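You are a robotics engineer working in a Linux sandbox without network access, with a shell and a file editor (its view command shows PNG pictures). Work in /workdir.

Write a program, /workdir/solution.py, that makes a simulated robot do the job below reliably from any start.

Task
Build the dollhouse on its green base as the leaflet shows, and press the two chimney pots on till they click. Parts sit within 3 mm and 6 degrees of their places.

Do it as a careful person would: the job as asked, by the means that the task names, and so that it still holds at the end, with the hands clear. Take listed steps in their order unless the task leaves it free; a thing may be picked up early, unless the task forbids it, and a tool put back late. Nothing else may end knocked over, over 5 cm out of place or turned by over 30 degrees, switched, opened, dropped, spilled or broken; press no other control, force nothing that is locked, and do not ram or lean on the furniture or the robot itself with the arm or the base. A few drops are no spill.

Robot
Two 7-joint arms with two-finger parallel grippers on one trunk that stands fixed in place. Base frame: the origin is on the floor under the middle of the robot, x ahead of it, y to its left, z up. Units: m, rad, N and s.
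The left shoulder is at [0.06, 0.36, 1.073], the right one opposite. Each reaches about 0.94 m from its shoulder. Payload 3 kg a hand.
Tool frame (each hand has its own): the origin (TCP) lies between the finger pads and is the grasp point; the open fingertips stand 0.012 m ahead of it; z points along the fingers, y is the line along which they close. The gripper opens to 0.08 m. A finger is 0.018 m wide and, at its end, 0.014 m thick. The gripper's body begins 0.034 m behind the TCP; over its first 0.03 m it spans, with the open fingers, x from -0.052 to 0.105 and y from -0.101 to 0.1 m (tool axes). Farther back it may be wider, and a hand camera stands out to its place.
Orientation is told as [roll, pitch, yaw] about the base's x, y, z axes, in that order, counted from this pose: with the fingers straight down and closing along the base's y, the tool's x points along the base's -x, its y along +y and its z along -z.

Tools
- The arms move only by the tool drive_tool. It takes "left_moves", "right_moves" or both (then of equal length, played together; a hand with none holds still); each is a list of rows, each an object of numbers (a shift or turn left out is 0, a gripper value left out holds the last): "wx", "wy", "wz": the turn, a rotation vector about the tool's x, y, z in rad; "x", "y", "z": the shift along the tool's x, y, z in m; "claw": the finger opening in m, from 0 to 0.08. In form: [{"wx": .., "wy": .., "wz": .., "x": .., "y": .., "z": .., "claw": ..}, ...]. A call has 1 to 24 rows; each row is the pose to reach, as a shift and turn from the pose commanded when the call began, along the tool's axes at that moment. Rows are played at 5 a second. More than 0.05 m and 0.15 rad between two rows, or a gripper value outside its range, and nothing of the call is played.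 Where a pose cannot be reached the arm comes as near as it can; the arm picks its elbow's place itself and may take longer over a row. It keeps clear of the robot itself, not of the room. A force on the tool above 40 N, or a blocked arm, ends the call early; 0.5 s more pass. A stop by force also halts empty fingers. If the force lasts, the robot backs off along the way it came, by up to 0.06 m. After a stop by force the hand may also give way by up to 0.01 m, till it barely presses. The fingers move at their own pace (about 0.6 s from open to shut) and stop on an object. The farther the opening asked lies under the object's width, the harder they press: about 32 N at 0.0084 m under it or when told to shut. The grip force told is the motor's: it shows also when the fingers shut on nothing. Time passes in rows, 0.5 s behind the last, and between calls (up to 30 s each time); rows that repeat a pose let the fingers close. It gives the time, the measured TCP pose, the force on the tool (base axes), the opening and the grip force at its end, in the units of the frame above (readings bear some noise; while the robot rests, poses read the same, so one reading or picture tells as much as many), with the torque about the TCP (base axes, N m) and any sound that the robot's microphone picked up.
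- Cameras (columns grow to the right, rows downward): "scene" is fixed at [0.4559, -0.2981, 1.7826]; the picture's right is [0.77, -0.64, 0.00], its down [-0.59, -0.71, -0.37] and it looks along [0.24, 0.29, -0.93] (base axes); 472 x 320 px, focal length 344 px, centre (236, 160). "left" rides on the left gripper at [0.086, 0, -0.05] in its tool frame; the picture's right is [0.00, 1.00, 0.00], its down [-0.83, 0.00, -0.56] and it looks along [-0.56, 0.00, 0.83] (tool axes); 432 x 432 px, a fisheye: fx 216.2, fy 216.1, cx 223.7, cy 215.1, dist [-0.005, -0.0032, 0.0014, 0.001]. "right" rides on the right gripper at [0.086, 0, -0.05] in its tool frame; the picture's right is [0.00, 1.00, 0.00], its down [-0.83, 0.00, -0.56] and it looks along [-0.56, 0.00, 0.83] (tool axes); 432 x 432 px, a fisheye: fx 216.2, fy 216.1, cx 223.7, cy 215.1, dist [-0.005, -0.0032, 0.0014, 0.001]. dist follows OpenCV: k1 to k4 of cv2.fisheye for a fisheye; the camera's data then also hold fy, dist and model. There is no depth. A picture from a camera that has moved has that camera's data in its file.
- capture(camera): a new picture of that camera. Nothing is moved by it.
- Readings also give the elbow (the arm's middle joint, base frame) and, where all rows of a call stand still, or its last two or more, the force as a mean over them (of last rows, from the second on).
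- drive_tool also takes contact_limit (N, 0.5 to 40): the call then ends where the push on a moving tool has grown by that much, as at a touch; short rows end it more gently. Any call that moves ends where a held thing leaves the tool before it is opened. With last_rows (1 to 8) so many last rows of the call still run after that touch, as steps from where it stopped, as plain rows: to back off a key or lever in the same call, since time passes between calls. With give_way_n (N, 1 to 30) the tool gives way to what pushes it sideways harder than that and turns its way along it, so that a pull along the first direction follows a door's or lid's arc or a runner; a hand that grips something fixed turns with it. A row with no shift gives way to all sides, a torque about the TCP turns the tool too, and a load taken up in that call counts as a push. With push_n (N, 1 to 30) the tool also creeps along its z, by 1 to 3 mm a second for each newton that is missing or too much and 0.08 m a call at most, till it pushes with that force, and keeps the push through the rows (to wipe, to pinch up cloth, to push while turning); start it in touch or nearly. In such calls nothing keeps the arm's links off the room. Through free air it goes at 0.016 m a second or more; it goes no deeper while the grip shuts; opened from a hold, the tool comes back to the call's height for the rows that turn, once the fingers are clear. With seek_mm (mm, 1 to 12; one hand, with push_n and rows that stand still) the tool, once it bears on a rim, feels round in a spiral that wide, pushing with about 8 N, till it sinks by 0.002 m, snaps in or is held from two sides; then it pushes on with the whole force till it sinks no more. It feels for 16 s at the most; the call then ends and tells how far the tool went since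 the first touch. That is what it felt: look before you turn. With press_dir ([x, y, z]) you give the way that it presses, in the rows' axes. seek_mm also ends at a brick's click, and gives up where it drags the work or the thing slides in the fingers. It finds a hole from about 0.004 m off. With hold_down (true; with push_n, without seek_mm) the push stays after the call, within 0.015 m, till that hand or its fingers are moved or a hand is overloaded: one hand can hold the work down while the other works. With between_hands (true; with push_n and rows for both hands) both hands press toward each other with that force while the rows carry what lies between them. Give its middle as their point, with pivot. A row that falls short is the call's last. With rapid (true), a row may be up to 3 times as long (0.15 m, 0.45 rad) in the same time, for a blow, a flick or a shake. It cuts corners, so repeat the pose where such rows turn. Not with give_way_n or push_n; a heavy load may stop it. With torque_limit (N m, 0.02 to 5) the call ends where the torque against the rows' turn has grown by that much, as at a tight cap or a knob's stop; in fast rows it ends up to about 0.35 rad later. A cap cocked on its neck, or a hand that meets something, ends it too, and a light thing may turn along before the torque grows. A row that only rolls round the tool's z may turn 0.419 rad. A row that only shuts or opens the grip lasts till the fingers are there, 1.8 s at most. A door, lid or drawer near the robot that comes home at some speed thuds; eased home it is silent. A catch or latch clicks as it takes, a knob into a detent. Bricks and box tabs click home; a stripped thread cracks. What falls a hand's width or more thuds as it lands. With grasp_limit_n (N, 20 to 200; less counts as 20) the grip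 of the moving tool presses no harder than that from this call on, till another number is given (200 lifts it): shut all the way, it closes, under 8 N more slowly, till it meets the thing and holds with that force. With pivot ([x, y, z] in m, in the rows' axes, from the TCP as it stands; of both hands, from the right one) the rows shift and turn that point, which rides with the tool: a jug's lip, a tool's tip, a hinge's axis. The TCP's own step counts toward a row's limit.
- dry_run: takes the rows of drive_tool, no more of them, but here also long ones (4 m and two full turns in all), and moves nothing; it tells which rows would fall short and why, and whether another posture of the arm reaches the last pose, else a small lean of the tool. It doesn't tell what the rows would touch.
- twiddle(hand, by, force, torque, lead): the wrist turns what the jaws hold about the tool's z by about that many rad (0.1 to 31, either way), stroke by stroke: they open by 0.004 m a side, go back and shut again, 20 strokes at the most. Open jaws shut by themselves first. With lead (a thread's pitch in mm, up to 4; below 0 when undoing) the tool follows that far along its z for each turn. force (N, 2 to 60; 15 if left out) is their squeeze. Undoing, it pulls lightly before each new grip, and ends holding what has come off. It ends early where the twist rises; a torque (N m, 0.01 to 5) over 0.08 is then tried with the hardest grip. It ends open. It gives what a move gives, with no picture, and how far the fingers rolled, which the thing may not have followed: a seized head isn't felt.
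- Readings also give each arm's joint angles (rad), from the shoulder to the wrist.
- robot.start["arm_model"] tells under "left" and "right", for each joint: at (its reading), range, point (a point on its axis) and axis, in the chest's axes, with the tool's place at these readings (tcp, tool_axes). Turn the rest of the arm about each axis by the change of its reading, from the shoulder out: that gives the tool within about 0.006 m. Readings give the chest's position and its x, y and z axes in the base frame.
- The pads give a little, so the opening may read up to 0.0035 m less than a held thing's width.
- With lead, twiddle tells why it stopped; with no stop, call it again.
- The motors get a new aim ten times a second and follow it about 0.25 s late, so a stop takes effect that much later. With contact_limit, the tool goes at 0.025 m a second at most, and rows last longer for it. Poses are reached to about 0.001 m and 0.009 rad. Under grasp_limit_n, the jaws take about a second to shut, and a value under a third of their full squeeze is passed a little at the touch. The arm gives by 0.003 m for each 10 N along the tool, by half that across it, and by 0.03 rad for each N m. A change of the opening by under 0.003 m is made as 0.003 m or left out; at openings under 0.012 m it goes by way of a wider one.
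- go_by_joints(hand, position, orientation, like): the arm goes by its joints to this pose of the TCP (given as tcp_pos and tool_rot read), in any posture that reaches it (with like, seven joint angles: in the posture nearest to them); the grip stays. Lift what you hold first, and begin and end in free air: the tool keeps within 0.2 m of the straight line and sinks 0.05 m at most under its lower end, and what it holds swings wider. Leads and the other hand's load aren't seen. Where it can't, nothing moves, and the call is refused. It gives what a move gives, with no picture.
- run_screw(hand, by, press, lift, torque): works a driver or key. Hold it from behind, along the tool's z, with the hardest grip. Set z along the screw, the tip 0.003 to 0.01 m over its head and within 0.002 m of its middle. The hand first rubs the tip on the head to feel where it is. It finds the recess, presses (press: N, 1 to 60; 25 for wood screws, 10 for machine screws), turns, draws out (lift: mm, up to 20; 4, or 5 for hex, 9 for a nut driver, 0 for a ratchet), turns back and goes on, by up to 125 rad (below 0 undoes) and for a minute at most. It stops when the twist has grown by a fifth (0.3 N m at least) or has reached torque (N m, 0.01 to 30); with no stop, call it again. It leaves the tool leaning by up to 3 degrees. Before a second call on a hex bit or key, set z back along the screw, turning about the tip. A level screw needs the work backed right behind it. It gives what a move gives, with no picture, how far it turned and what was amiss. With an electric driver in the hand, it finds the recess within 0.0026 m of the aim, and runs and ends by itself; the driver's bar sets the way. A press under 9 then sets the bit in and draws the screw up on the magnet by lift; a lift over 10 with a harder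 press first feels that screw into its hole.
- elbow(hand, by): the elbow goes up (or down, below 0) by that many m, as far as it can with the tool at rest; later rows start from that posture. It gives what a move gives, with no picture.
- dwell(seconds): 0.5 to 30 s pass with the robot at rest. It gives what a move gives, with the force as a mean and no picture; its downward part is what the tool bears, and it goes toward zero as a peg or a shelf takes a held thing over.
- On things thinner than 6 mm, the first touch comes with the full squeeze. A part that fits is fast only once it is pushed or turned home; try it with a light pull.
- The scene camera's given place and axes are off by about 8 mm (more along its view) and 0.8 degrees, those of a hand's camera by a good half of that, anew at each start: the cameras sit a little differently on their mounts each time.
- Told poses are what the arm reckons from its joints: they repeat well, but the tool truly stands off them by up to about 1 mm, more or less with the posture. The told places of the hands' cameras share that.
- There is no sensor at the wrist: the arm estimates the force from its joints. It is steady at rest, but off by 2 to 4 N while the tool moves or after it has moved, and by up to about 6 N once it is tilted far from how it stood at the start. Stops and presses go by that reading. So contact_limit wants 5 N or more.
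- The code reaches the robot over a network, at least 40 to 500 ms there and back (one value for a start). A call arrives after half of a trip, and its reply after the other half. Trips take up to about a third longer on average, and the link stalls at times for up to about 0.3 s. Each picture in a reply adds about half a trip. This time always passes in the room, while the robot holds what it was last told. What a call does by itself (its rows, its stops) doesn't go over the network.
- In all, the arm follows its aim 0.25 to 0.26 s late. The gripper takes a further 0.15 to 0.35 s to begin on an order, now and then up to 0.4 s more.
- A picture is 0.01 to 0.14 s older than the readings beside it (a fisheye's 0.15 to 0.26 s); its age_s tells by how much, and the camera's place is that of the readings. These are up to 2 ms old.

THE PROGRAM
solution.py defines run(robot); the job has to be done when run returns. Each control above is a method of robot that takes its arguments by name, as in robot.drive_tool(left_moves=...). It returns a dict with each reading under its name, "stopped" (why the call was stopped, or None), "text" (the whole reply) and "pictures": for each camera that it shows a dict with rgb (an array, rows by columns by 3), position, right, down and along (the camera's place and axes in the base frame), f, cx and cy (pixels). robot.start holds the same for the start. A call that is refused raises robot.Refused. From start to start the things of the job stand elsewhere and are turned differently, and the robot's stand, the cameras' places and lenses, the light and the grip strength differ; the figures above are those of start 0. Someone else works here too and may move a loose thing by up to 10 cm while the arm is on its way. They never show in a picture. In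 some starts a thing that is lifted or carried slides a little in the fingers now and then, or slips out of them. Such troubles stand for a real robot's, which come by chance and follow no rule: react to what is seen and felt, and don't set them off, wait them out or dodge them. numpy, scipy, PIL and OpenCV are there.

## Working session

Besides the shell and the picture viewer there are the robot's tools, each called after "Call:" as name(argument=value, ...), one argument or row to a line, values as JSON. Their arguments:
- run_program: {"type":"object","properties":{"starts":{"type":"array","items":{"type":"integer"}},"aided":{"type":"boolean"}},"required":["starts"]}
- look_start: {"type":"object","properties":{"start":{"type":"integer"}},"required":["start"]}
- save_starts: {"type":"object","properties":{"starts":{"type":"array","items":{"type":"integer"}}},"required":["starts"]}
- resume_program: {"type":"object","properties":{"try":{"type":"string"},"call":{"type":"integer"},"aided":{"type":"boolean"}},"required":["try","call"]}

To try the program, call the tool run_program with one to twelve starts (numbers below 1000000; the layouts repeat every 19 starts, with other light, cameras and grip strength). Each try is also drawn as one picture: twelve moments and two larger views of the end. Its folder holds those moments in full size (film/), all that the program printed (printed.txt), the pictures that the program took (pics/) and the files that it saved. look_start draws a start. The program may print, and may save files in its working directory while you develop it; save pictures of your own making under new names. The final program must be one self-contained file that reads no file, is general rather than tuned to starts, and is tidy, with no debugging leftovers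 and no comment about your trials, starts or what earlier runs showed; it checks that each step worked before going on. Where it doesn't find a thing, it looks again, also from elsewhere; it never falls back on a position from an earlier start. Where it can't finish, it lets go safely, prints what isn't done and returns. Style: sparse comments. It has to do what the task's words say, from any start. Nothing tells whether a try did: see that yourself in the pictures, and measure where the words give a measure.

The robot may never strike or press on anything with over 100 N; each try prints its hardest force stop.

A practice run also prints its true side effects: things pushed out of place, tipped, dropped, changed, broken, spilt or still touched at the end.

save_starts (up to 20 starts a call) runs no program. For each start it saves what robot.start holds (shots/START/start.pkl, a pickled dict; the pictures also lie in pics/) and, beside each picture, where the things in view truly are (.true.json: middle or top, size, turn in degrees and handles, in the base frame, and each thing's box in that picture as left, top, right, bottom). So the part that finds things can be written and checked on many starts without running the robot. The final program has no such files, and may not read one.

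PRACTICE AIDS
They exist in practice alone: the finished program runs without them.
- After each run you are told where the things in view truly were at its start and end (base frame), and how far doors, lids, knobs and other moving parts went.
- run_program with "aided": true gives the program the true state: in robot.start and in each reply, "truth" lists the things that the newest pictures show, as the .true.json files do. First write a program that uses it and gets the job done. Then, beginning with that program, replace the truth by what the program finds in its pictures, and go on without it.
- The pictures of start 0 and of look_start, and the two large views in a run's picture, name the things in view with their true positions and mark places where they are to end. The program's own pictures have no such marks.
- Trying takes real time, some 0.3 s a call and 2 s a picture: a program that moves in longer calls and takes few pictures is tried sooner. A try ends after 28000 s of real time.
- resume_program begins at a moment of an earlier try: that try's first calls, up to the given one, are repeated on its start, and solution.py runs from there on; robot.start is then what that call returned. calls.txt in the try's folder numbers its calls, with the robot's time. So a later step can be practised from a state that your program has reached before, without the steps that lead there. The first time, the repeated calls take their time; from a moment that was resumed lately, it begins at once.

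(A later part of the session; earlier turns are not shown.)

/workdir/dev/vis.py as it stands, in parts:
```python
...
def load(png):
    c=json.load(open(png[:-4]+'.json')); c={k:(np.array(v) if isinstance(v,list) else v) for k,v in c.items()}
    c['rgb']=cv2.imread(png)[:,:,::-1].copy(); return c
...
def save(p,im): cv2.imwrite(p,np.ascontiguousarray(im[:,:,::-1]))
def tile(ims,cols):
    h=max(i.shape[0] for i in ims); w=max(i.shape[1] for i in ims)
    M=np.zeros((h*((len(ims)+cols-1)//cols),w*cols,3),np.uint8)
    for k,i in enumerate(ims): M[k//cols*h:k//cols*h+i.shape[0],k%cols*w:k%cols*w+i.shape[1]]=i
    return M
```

View /workdir/v/a.png

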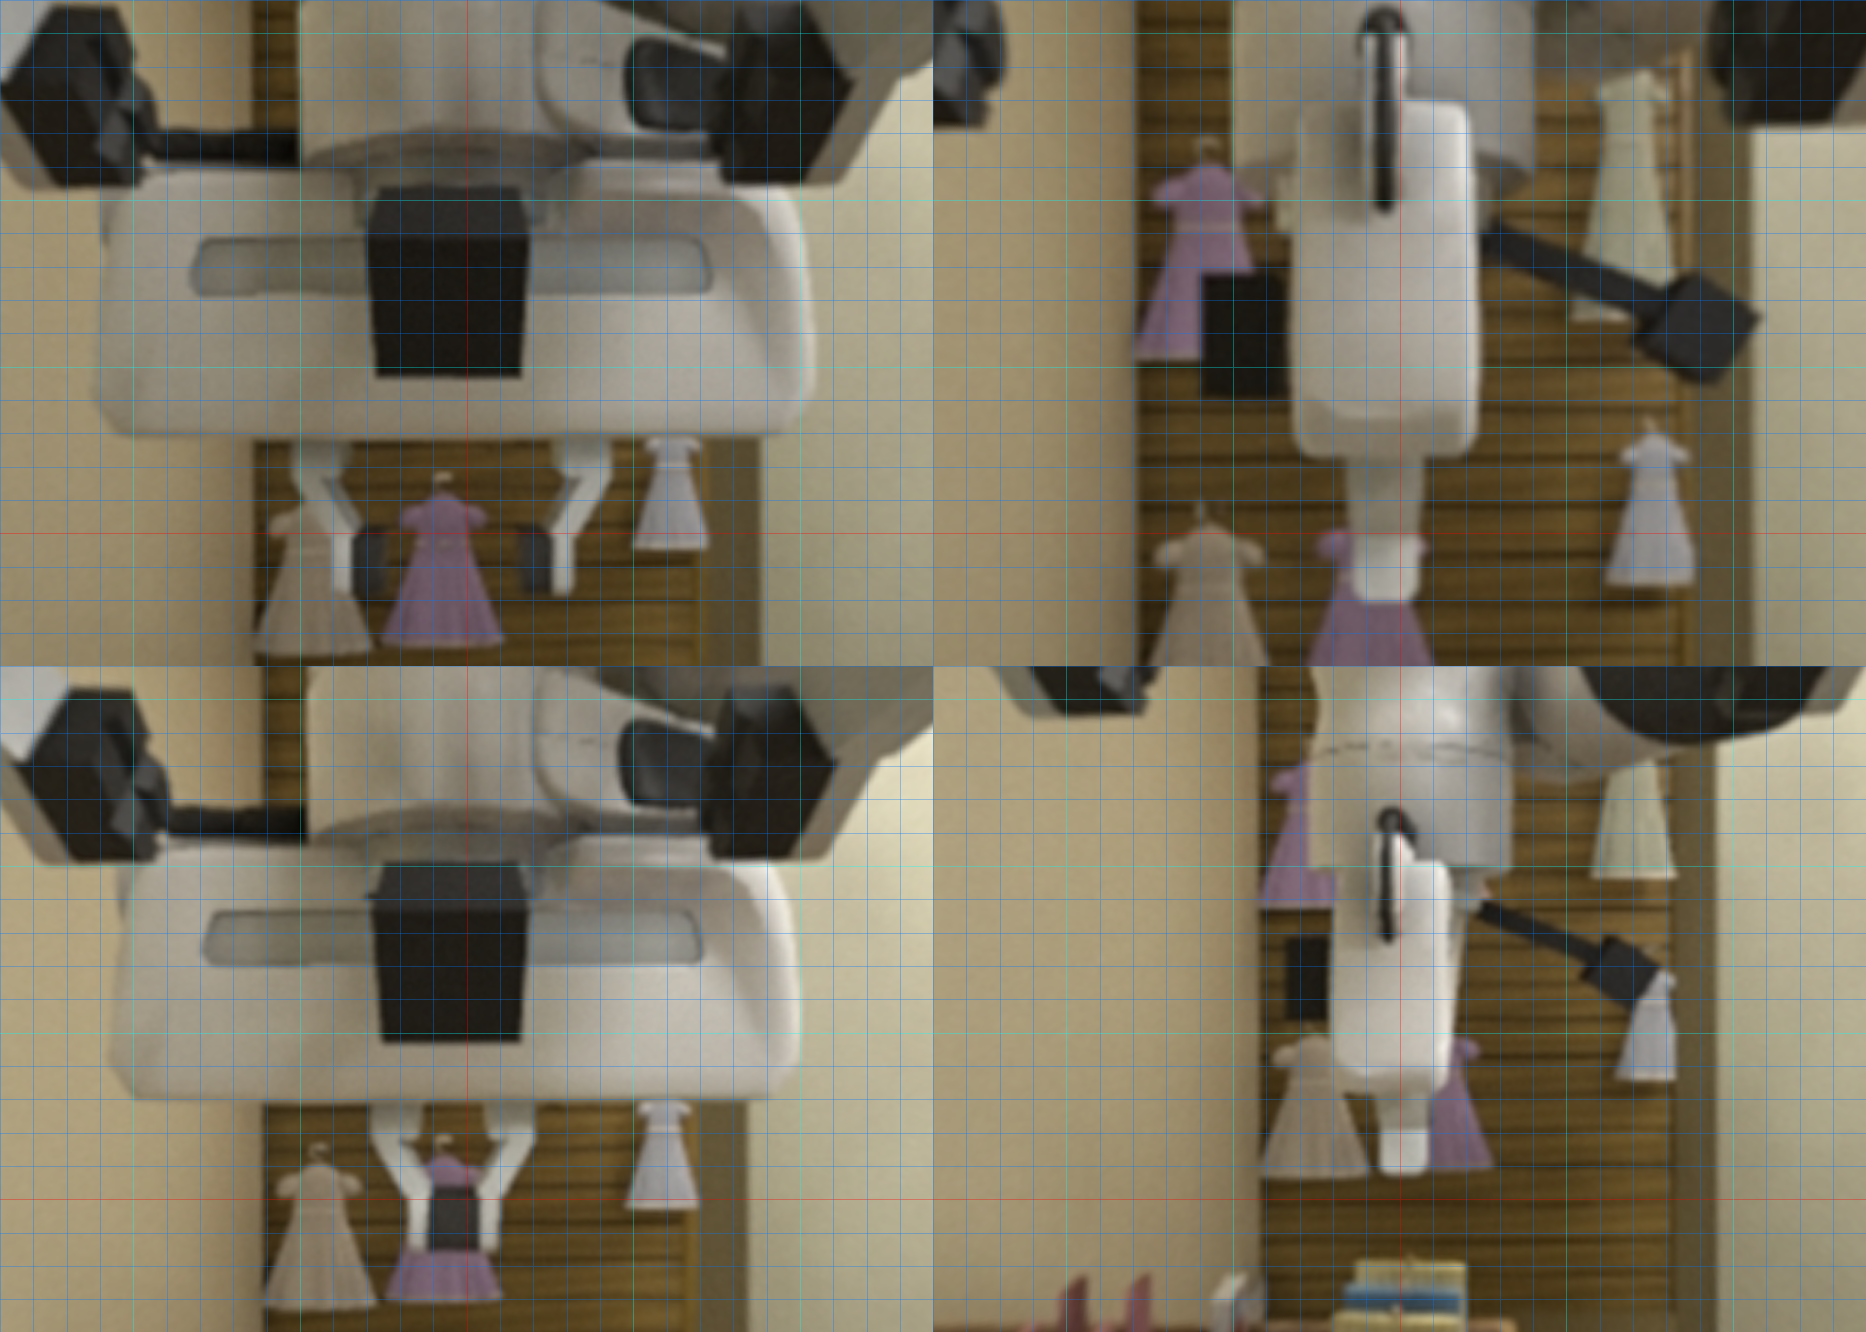

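View /workdir/v/b.png

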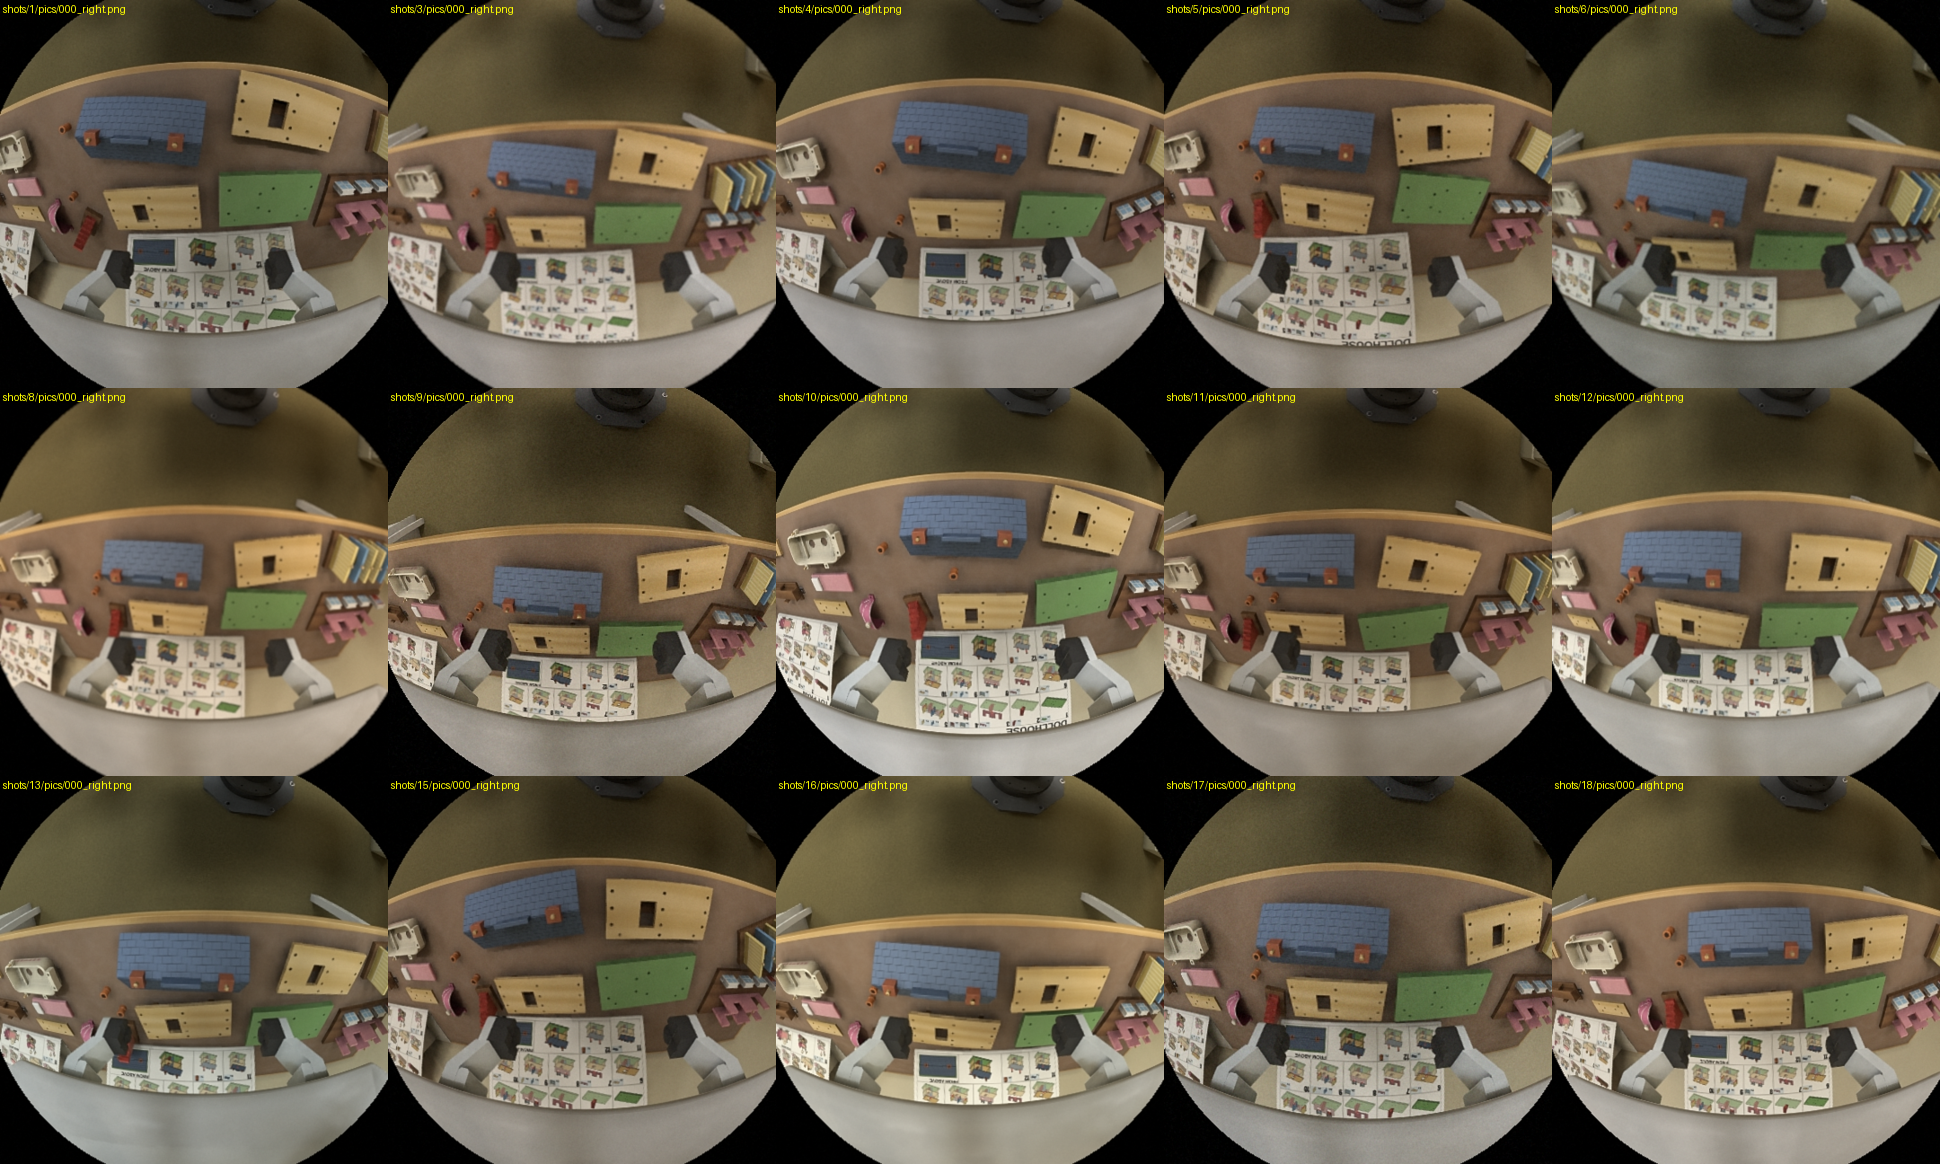

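```bash
cd /workdir; ls; ls dev runs; cat dev/core0.py; cat dev/vis.py; cat dev/kin.py; cat dev/lay.py
```

```text
dev
mont.py
pics
runs
shots
solution.py
start0
up.py
v
dev:
core0.py
kin.py
lay.py
vis.py

runs:
002_start6
003_start0
004_start0
005_start0
006_start0
007_start0
008_start0
009_start0
010_start0
import numpy as np, cv2, pickle
from scipy.spatial.transform import Rotation as Rot

R0 = np.diag([-1.0, 1.0, -1.0])
def tool_R(roll=0.0, pitch=0.0, yaw=0.0):
    return Rot.from_euler('xyz', [roll, pitch, yaw]).as_matrix() @ R0

class Arm:
    def __init__(s, robot, side):
        s.robot, s.side = robot, side
        s.read(robot.start)
        s.p, s.R = s.mp.copy(), s.mR.copy()
    def read(s, r):
        s.last = r
        s.mp = np.array(r[s.side + '_tcp_pos']); s.mR = tool_R(*r[s.side + '_tool_rot'])
        s.F = np.array(r[s.side + '_contact_force']); s.w = r[s.side + '_width']
    def rows(s, poses, claw=None):
        out = []
        for p, R in poses:
            d = s.R.T @ (p - s.p); w = Rot.from_matrix(s.R.T @ R).as_rotvec()
            row = dict(x=d[0], y=d[1], z=d[2], wx=w[0], wy=w[1], wz=w[2])
            if claw is not None: row['claw'] = claw
            out.append({k: float(v) for k, v in row.items()})
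        return out
    def go(s, p, R=None, claw=None, step=0.04, ang=0.13, hold=0, **kw):
        p = np.array(p, float); R = s.R if R is None else R
        w = Rot.from_matrix(s.R.T @ R).as_rotvec()
        n = int(max(1, np.ceil(np.linalg.norm(p - s.p) / step), np.ceil(np.linalg.norm(w) / ang)))
        poses = [(s.p + (p - s.p) * k / n, s.R @ Rot.from_rotvec(w * k / n).as_matrix()) for k in range(1, n + 1)]
        poses += [poses[-1]] * hold
        while poses:
            part, poses = poses[:24], poses[24:]
            r = s.robot.drive_tool(**{s.side + '_moves': s.rows(part, claw)}, **kw)
            s.read(r)
            if r['stopped']:
                print('STOP', r['stopped']); s.p, s.R = s.mp.copy(), s.mR.copy(); return r
            s.p, s.R = part[-1]
            e = np.linalg.norm(s.mp - s.p)
            if e > 0.004 and np.linalg.norm(s.F) < 6:
                print('short', s.side, e, s.p, s.mp, r['text'][:200]); s.p, s.R = s.mp.copy(), s.mR.copy(); return r
        return r
    def snap(s, name=None):
        r = s.robot.capture(camera=s.side)
        pic = r['pictures'][s.side]
        if name:
            pickle.dump(dict(pic=pic, p=s.mp, R=s.mR, truth=r.get('truth')), open(name + '.pkl', 'wb'))
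        return pic

CAM = np.array([0.086, 0, -0.05])
def Rz(t): return Rot.from_rotvec([0, 0, t]).as_matrix()
def lean_R(tilt, azim, spin):
    """fingers lean by tilt toward azimuth azim; spin 0: camera on the robot's side, -pi: on the far side"""
    return tool_R(0, -tilt, azim) @ Rz(spin)
def look(a, target, dist, R, name=None):
    c = np.array(target) - R @ np.array([-0.5617, 0, 0.8274]) * dist
    a.go(c - R @ CAM, R); return a.snap(name)
import numpy as np, cv2, json, pickle
def load(png):
    c=json.load(open(png[:-4]+'.json')); c={k:(np.array(v) if isinstance(v,list) else v) for k,v in c.items()}
    c['rgb']=cv2.imread(png)[:,:,::-1].copy(); return c
def project(c,P):
    d=np.asarray(P,float)-c['position']; x,y,z=d@c['right'],d@c['down'],d@c['along']
    if 'dist' not in c: return np.stack([c['cx']+c['f']*x/z,c['cy']+c['f']*y/z],-1)
    r=np.hypot(x,y)+1e-12; t=np.arctan2(r,z); k=c['dist']; t2=t*t
    td=t*(1+t2*(k[0]+t2*(k[1]+t2*(k[2]+t2*k[3]))))
    return np.stack([c['cx']+c['f']*td*x/r,c['cy']+c['fy']*td*y/r],-1)
def ray(c,uv):
    uv=np.asarray(uv,float)
    x=(uv[...,0]-c['cx'])/c['f']; y=(uv[...,1]-c['cy'])/c.get('fy',c['f'])
    if 'dist' in c:
        td=np.hypot(x,y)+1e-12; t=td.copy(); k=c['dist']
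        for _ in range(5): t2=t*t; t=td/(1+t2*(k[0]+t2*(k[1]+t2*(k[2]+t2*k[3]))))
        x,y,z=np.sin(t)*x/td,np.sin(t)*y/td,np.cos(t)
    else: z=np.ones_like(x)
    return x[...,None]*c['right']+y[...,None]*c['down']+z[...,None]*c['along']
def onz(c,uv,z):
    d=ray(c,uv); return c['position']+d*((z-c['position'][2])/d[...,2])[...,None]
def ortho(c,o,ex,ey,w,h,res):
    u,v=np.meshgrid((np.arange(int(w/res))+.5)*res,(np.arange(int(h/res))+.5)*res)
    uv=project(c,np.array(o)+u[...,None]*np.array(ex)+v[...,None]*np.array(ey)).astype(np.float32)
    return cv2.remap(c['rgb'],uv[...,0],uv[...,1],cv2.INTER_CUBIC)
def pinhole(c,target,up,fov,n=600):
    z=np.array(target)-c['position']; z/=np.linalg.norm(z); x=np.cross(z,up); x/=np.linalg.norm(x); y=np.cross(z,x)
    w=2*np.tan(fov/2); return ortho(c,c['position']+z-x*w/2-y*w/2,x,y,w,w,w/n*0.99999)
def save(p,im): cv2.imwrite(p,np.ascontiguousarray(im[:,:,::-1]))
def tile(ims,cols):
    h=max(i.shape[0] for i in ims); w=max(i.shape[1] for i in ims)
    M=np.zeros((h*((len(ims)+cols-1)//cols),w*cols,3),np.uint8)
    for k,i in enumerate(ims): M[k//cols*h:k//cols*h+i.shape[0],k%cols*w:k%cols*w+i.shape[1]]=i
    return M
import numpy as np, pickle
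from scipy.spatial.transform import Rotation as Rot
from scipy.optimize import least_squares
R0 = np.diag([-1.0, 1.0, -1.0])
def tool_R(roll=0.0, pitch=0.0, yaw=0.0):
    return Rot.from_euler('xyz', [roll, pitch, yaw]).as_matrix() @ R0
st=pickle.load(open('/workdir/shots/0/start.pkl','rb'))
CH=np.array([0,0,1.073])
def rod(a,t):
    K=np.array([[0,-a[2],a[1]],[a[2],0,-a[0]],[-a[1],a[0],0]]); return np.eye(3)+np.sin(t)*K+(1-np.cos(t))*K@K
class Kin:
    def __init__(s,side):
        m=st['arm_model'][side]; s.at=np.array(m['at']); s.rng=np.array(m['range']); s.pt=np.array(m['point'])+CH
        s.ax=np.array(m['axis']); s.ax/=np.linalg.norm(s.ax,axis=1)[:,None]; s.tcp=np.array(m['tcp'])+CH; s.R=np.array(m['tool_axes']).T
    def fk(s,q,full=False):
        R=np.eye(3);t=np.zeros(3);P=[];A=[]
        for i in range(7):
            P.append(R@s.pt[i]+t);A.append(R@s.ax[i])
            Q=rod(s.ax[i],q[i]-s.at[i]); t=t+R@(s.pt[i]-Q@s.pt[i]); R=R@Q
        p=R@s.tcp+t
        if full: return p,R@s.R,np.array(P),np.array(A)
        return p,R@s.R
    def ik(s,p,R,q0=None,it=150):
        q=s.at.copy() if q0 is None else np.array(q0,float)
        for k in range(it):
            pp,RR,P,A=s.fk(q,True)
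            e=np.r_[p-pp,0.3*Rot.from_matrix(R@RR.T).as_rotvec()]
            if np.linalg.norm(e)<1e-4: break
            J=np.vstack([np.cross(A,pp-P).T,0.3*A.T])
            dq=J.T@np.linalg.solve(J@J.T+1e-4*np.eye(6),e)
            dq*=min(1,0.2/np.abs(dq).max())
            q=np.clip(q+dq,s.rng[:,0],s.rng[:,1])
        return q,np.linalg.norm(e)
if __name__=='__main__':
    k=Kin('right')
    print(k.fk([0.208, 0.384, 0.044, 1.677, -0.017, 1.082, 0.255]))
    for z in (0.75,0.8,0.85,0.9,0.95,1.0):
        o=[]
        for pit in (0,10,20,30,45,60,75,90):
            a=np.radians(pit)
            wz=z+0.207*np.cos(a)-0.088*np.sin(a)-1.073
            o.append(np.sqrt(0.7193**2-wz**2)+0.088*np.cos(a)+0.207*np.sin(a))
        print(z,np.round(o,3))
import json,numpy as np
def layout(s):
    th={}
    for c in ('scene','left','right'):
        for t in json.load(open(f'/workdir/shots/{s}/pics/000_{c}.true.json'))['things']:
            th[(t['name'],tuple(t['centre']))]=t
    return [th[k] for k in sorted(th)]
def ax(yaw):
    return np.array([np.cos(yaw),np.sin(yaw),0]),np.array([-np.sin(yaw),np.cos(yaw),0])
SL=np.array([0.06,0.36,1.073]); SR=SL*[1,-1,1]
def wrist(S,p,z):
    F=p-0.207*z-S; e=F-z*(F@z); e/=np.linalg.norm(e); return np.linalg.norm(F-0.088*e)
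def rect(c,yaw,a,b):
    U,V=ax(yaw); return np.array([c[:2]+U[:2]*a*i+V[:2]*b*j for i,j in((1,1),(-1,1),(-1,-1),(1,-1))])
def gap(A,B):
    g=-9
    for P,Q in((A,B),(B,A)):
        for i in range(4):
            e=P[(i+1)%4]-P[i]; n=np.array([e[1],-e[0]])/np.linalg.norm(e); g=max(g,((Q-P[i])@n).min())
    return g
```

View /workdir/start0/pics/000_scene.png

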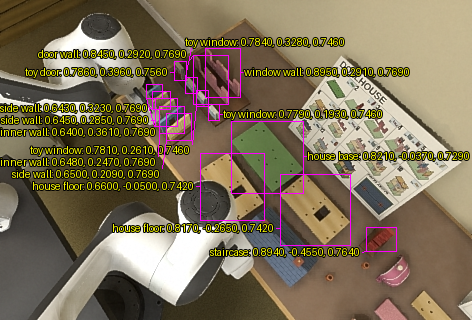

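```bash
cd /workdir; ls runs/006_start0 runs/006_start0/pics | head -80; cat mont.py; cat up.py; cat shots/0/pics/000_scene.true.json | head -c 3000
```

```text
runs/006_start0:
calls.txt
film
film.png
l0door.pkl
l0lw.pkl
l0w.pkl
l0win.pkl
l1lw.pkl
l1w.pkl
l2door.pkl
l2lw.pkl
l2w.pkl
l2win.pkl
pics
printed.txt
r0base.pkl
r0f1.pkl
r0f2.pkl
r0pot.pkl
r0roof.pkl
r0st.pkl
r1f1.pkl
r1pot.pkl
r1roof.pkl
r2base.pkl
r2f1.pkl
r2f2.pkl
r2pot.pkl
r2roof.pkl
r2st.pkl
solution.py

runs/006_start0/pics:
000_left.json
000_left.png
000_right.json
000_right.png
000_scene.json
000_scene.png
005_right.json
005_right.png
007_right.json
007_right.png
009_right.json
009_right.png
012_right.json
012_right.png
014_right.json
014_right.png
016_right.json
016_right.png
020_right.json
020_right.png
022_right.json
022_right.png
025_right.json
025_right.png
029_right.json
029_right.png
031_right.json
031_right.png
033_right.json
033_right.png
036_right.json
036_right.png
038_right.json
038_right.png
040_right.json
040_right.png
044_left.json
044_left.png
046_left.json
046_left.png
048_left.json
048_left.png
051_left.json
051_left.png
054_left.json
054_left.png
import sys
from PIL import Image, ImageDraw
# mont.py out cols scale files...
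out,cols,s=sys.argv[1],int(sys.argv[2]),float(sys.argv[3]); fs=sys.argv[4:]
ims=[Image.open(f).convert('RGB') for f in fs]
ims=[i.resize((int(i.width*s),int(i.height*s)),Image.BICUBIC) for i in ims]
w=max(i.width for i in ims);h=max(i.height for i in ims)
M=Image.new('RGB',(w*cols,h*((len(ims)+cols-1)//cols)))
for k,(i,f) in enumerate(zip(ims,fs)):
    M.paste(i,((k%cols)*w,(k//cols)*h)); ImageDraw.Draw(M).text(((k%cols)*w+3,(k//cols)*h+3),f[-34:],fill=(255,255,0))
M.save(out)
import sys
from PIL import Image
# up.py src dst scale [l t r b]
im=Image.open(sys.argv[1]).convert('RGB'); s=float(sys.argv[3])
if len(sys.argv)>4: im=im.crop(tuple(map(int,sys.argv[4:8])))
im.resize((int(im.width*s),int(im.height*s)),Image.BICUBIC).save(sys.argv[2])
{"time_s": 0.0, "things": [{"name": "house base", "centre": [0.821, -0.037, 0.729], "size": [0.22, 0.13, 0.018], "yaw": -92.0, "tilt": 0, "foot_top_z": [0.72, 0.738], "box": [231, 121, 303, 193]}, {"name": "staircase", "centre": [0.894, -0.455, 0.764], "size": [0.026, 0.063, 0.077], "yaw": -87.0, "tilt": 0, "foot_top_z": [0.726, 0.803], "box": [366, 227, 396, 251]}, {"name": "door wall", "centre": [0.845, 0.292, 0.769], "size": [0.19, 0.008, 0.085], "yaw": -92.0, "tilt": 0, "foot_top_z": [0.726, 0.811], "box": [193, 55, 228, 104]}, {"name": "toy door", "centre": [0.786, 0.396, 0.756], "size": [0.044, 0.015, 0.064], "yaw": -92.0, "tilt": 0, "foot_top_z": [0.724, 0.788], "box": [174, 61, 186, 80]}, {"name": "toy window", "centre": [0.784, 0.328, 0.746], "size": [0.044, 0.015, 0.044], "yaw": -92.0, "tilt": 0, "foot_top_z": [0.724, 0.768], "box": [185, 77, 197, 93]}, {"name": "side wall", "centre": [0.638, 0.399, 0.769], "size": [0.09, 0.008, 0.085], "yaw": 4.0, "tilt": 0, "foot_top_z": [0.726, 0.811]}, {"name": "inner wall", "centre": [0.64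, 0.361, 0.769], "size": [0.09, 0.008, 0.085], "yaw": 4.0, "tilt": 0, "foot_top_z": [0.726, 0.811], "box": [146, 84, 162, 98]}, {"name": "side wall", "centre": [0.643, 0.323, 0.769], "size": [0.09, 0.008, 0.085], "yaw": 4.0, "tilt": 0, "foot_top_z": [0.726, 0.811], "box": [152, 91, 170, 109]}, {"name": "house floor", "centre": [0.66, -0.05, 0.742], "size": [0.2, 0.108, 0.009], "yaw": -95.0, "tilt": 0, "foot_top_z": [0.738, 0.747], "box": [200, 153, 264, 220]}, {"name": "window wall", "centre": [0.895, 0.291, 0.769], "size": [0.19, 0.008, 0.085], "yaw": -92.0, "tilt": 0, "foot_top_z": [0.726, 0.811], "box": [205, 48, 240, 97]}, {"name": "toy window", "centre": [0.781, 0.261, 0.746], "size": [0.044, 0.015, 0.044], "yaw": -92.0, "tilt": 0, "foot_top_z": [0.724, 0.768], "box": [196, 90, 208, 106]}, {"name": "toy window", "centre": [0.779, 0.193, 0.746], "size": [0.044, 0.015, 0.044], "yaw": -92.0, "tilt": 0, "foot_top_z": [0.724, 0.768], "box": [208, 104, 219, 120]}, {"name": "side wall", "centre": [0.645, 0.285, 0.769], "size": [0.09, 0.008, 0.085], "yaw": 4.0, "tilt": 0, "foot_top_z": [0.726, 0.811], "box": [155, 98, 177, 126]}, {"name": "inner wall", "centre": [0.648, 0.247, 0.769], "size": [0.09, 0.008, 0.085], "yaw": 4.0, "tilt": 0, "foot_top_z": [0.726, 0.811], "box": [159, 106, 184, 133]}, {"name": "side wall", "centre": [0.65, 0.209, 0.769], "size": [0.09, 0.008, 0.085], "yaw": 4.0, "tilt": 0, "foot_top_z": [0.726, 0.811], "box": [166, 113, 191, 140]}, {"name": "house floor", "centre": [0.817, -0.265, 0.742], "size": [0.2, 0.108, 0.009], "yaw": -90.0, "tilt": 0, "foot_top_z": [0.738, 0.747], "box": [280, 174, 350, 245]}]}
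```

```bash
cd /workdir; cat > dev/m1.py <<'E'
import sys; sys.path.insert(0,'dev')
from vis import *
import glob
def mont(run,names,out,cols=4,s=1.0):
    ims=[]
    for n in names:
        d=pickle.load(open(f'{run}/{n}.pkl','rb')); im=d['pic']['rgb'].copy()
        im=cv2.resize(im,None,fx=s,fy=s,interpolation=cv2.INTER_CUBIC)
        cv2.putText(im,n,(3,14),0,0.5,(255,255,0)); ims.append(im)
    save(out,tile(ims,cols))
if __name__=='__main__':
    mont(sys.argv[1],sys.argv[5:],sys.argv[2],int(sys.argv[3]),float(sys.argv[4]))
E
python dev/m1.py runs/006_start0 v/a.png 4 1 r0f1 r0base r0f2 r0roof r0pot r0st r1f1 r1roof r1pot r2st r2pot r2roof; python dev/m1.py runs/006_start0 v/b.png 4 1 l0w l0win l0door l0lw l1lw l1w l2w l2win l2door l2lw r2f2 r2base
```

```text
(no output)
```

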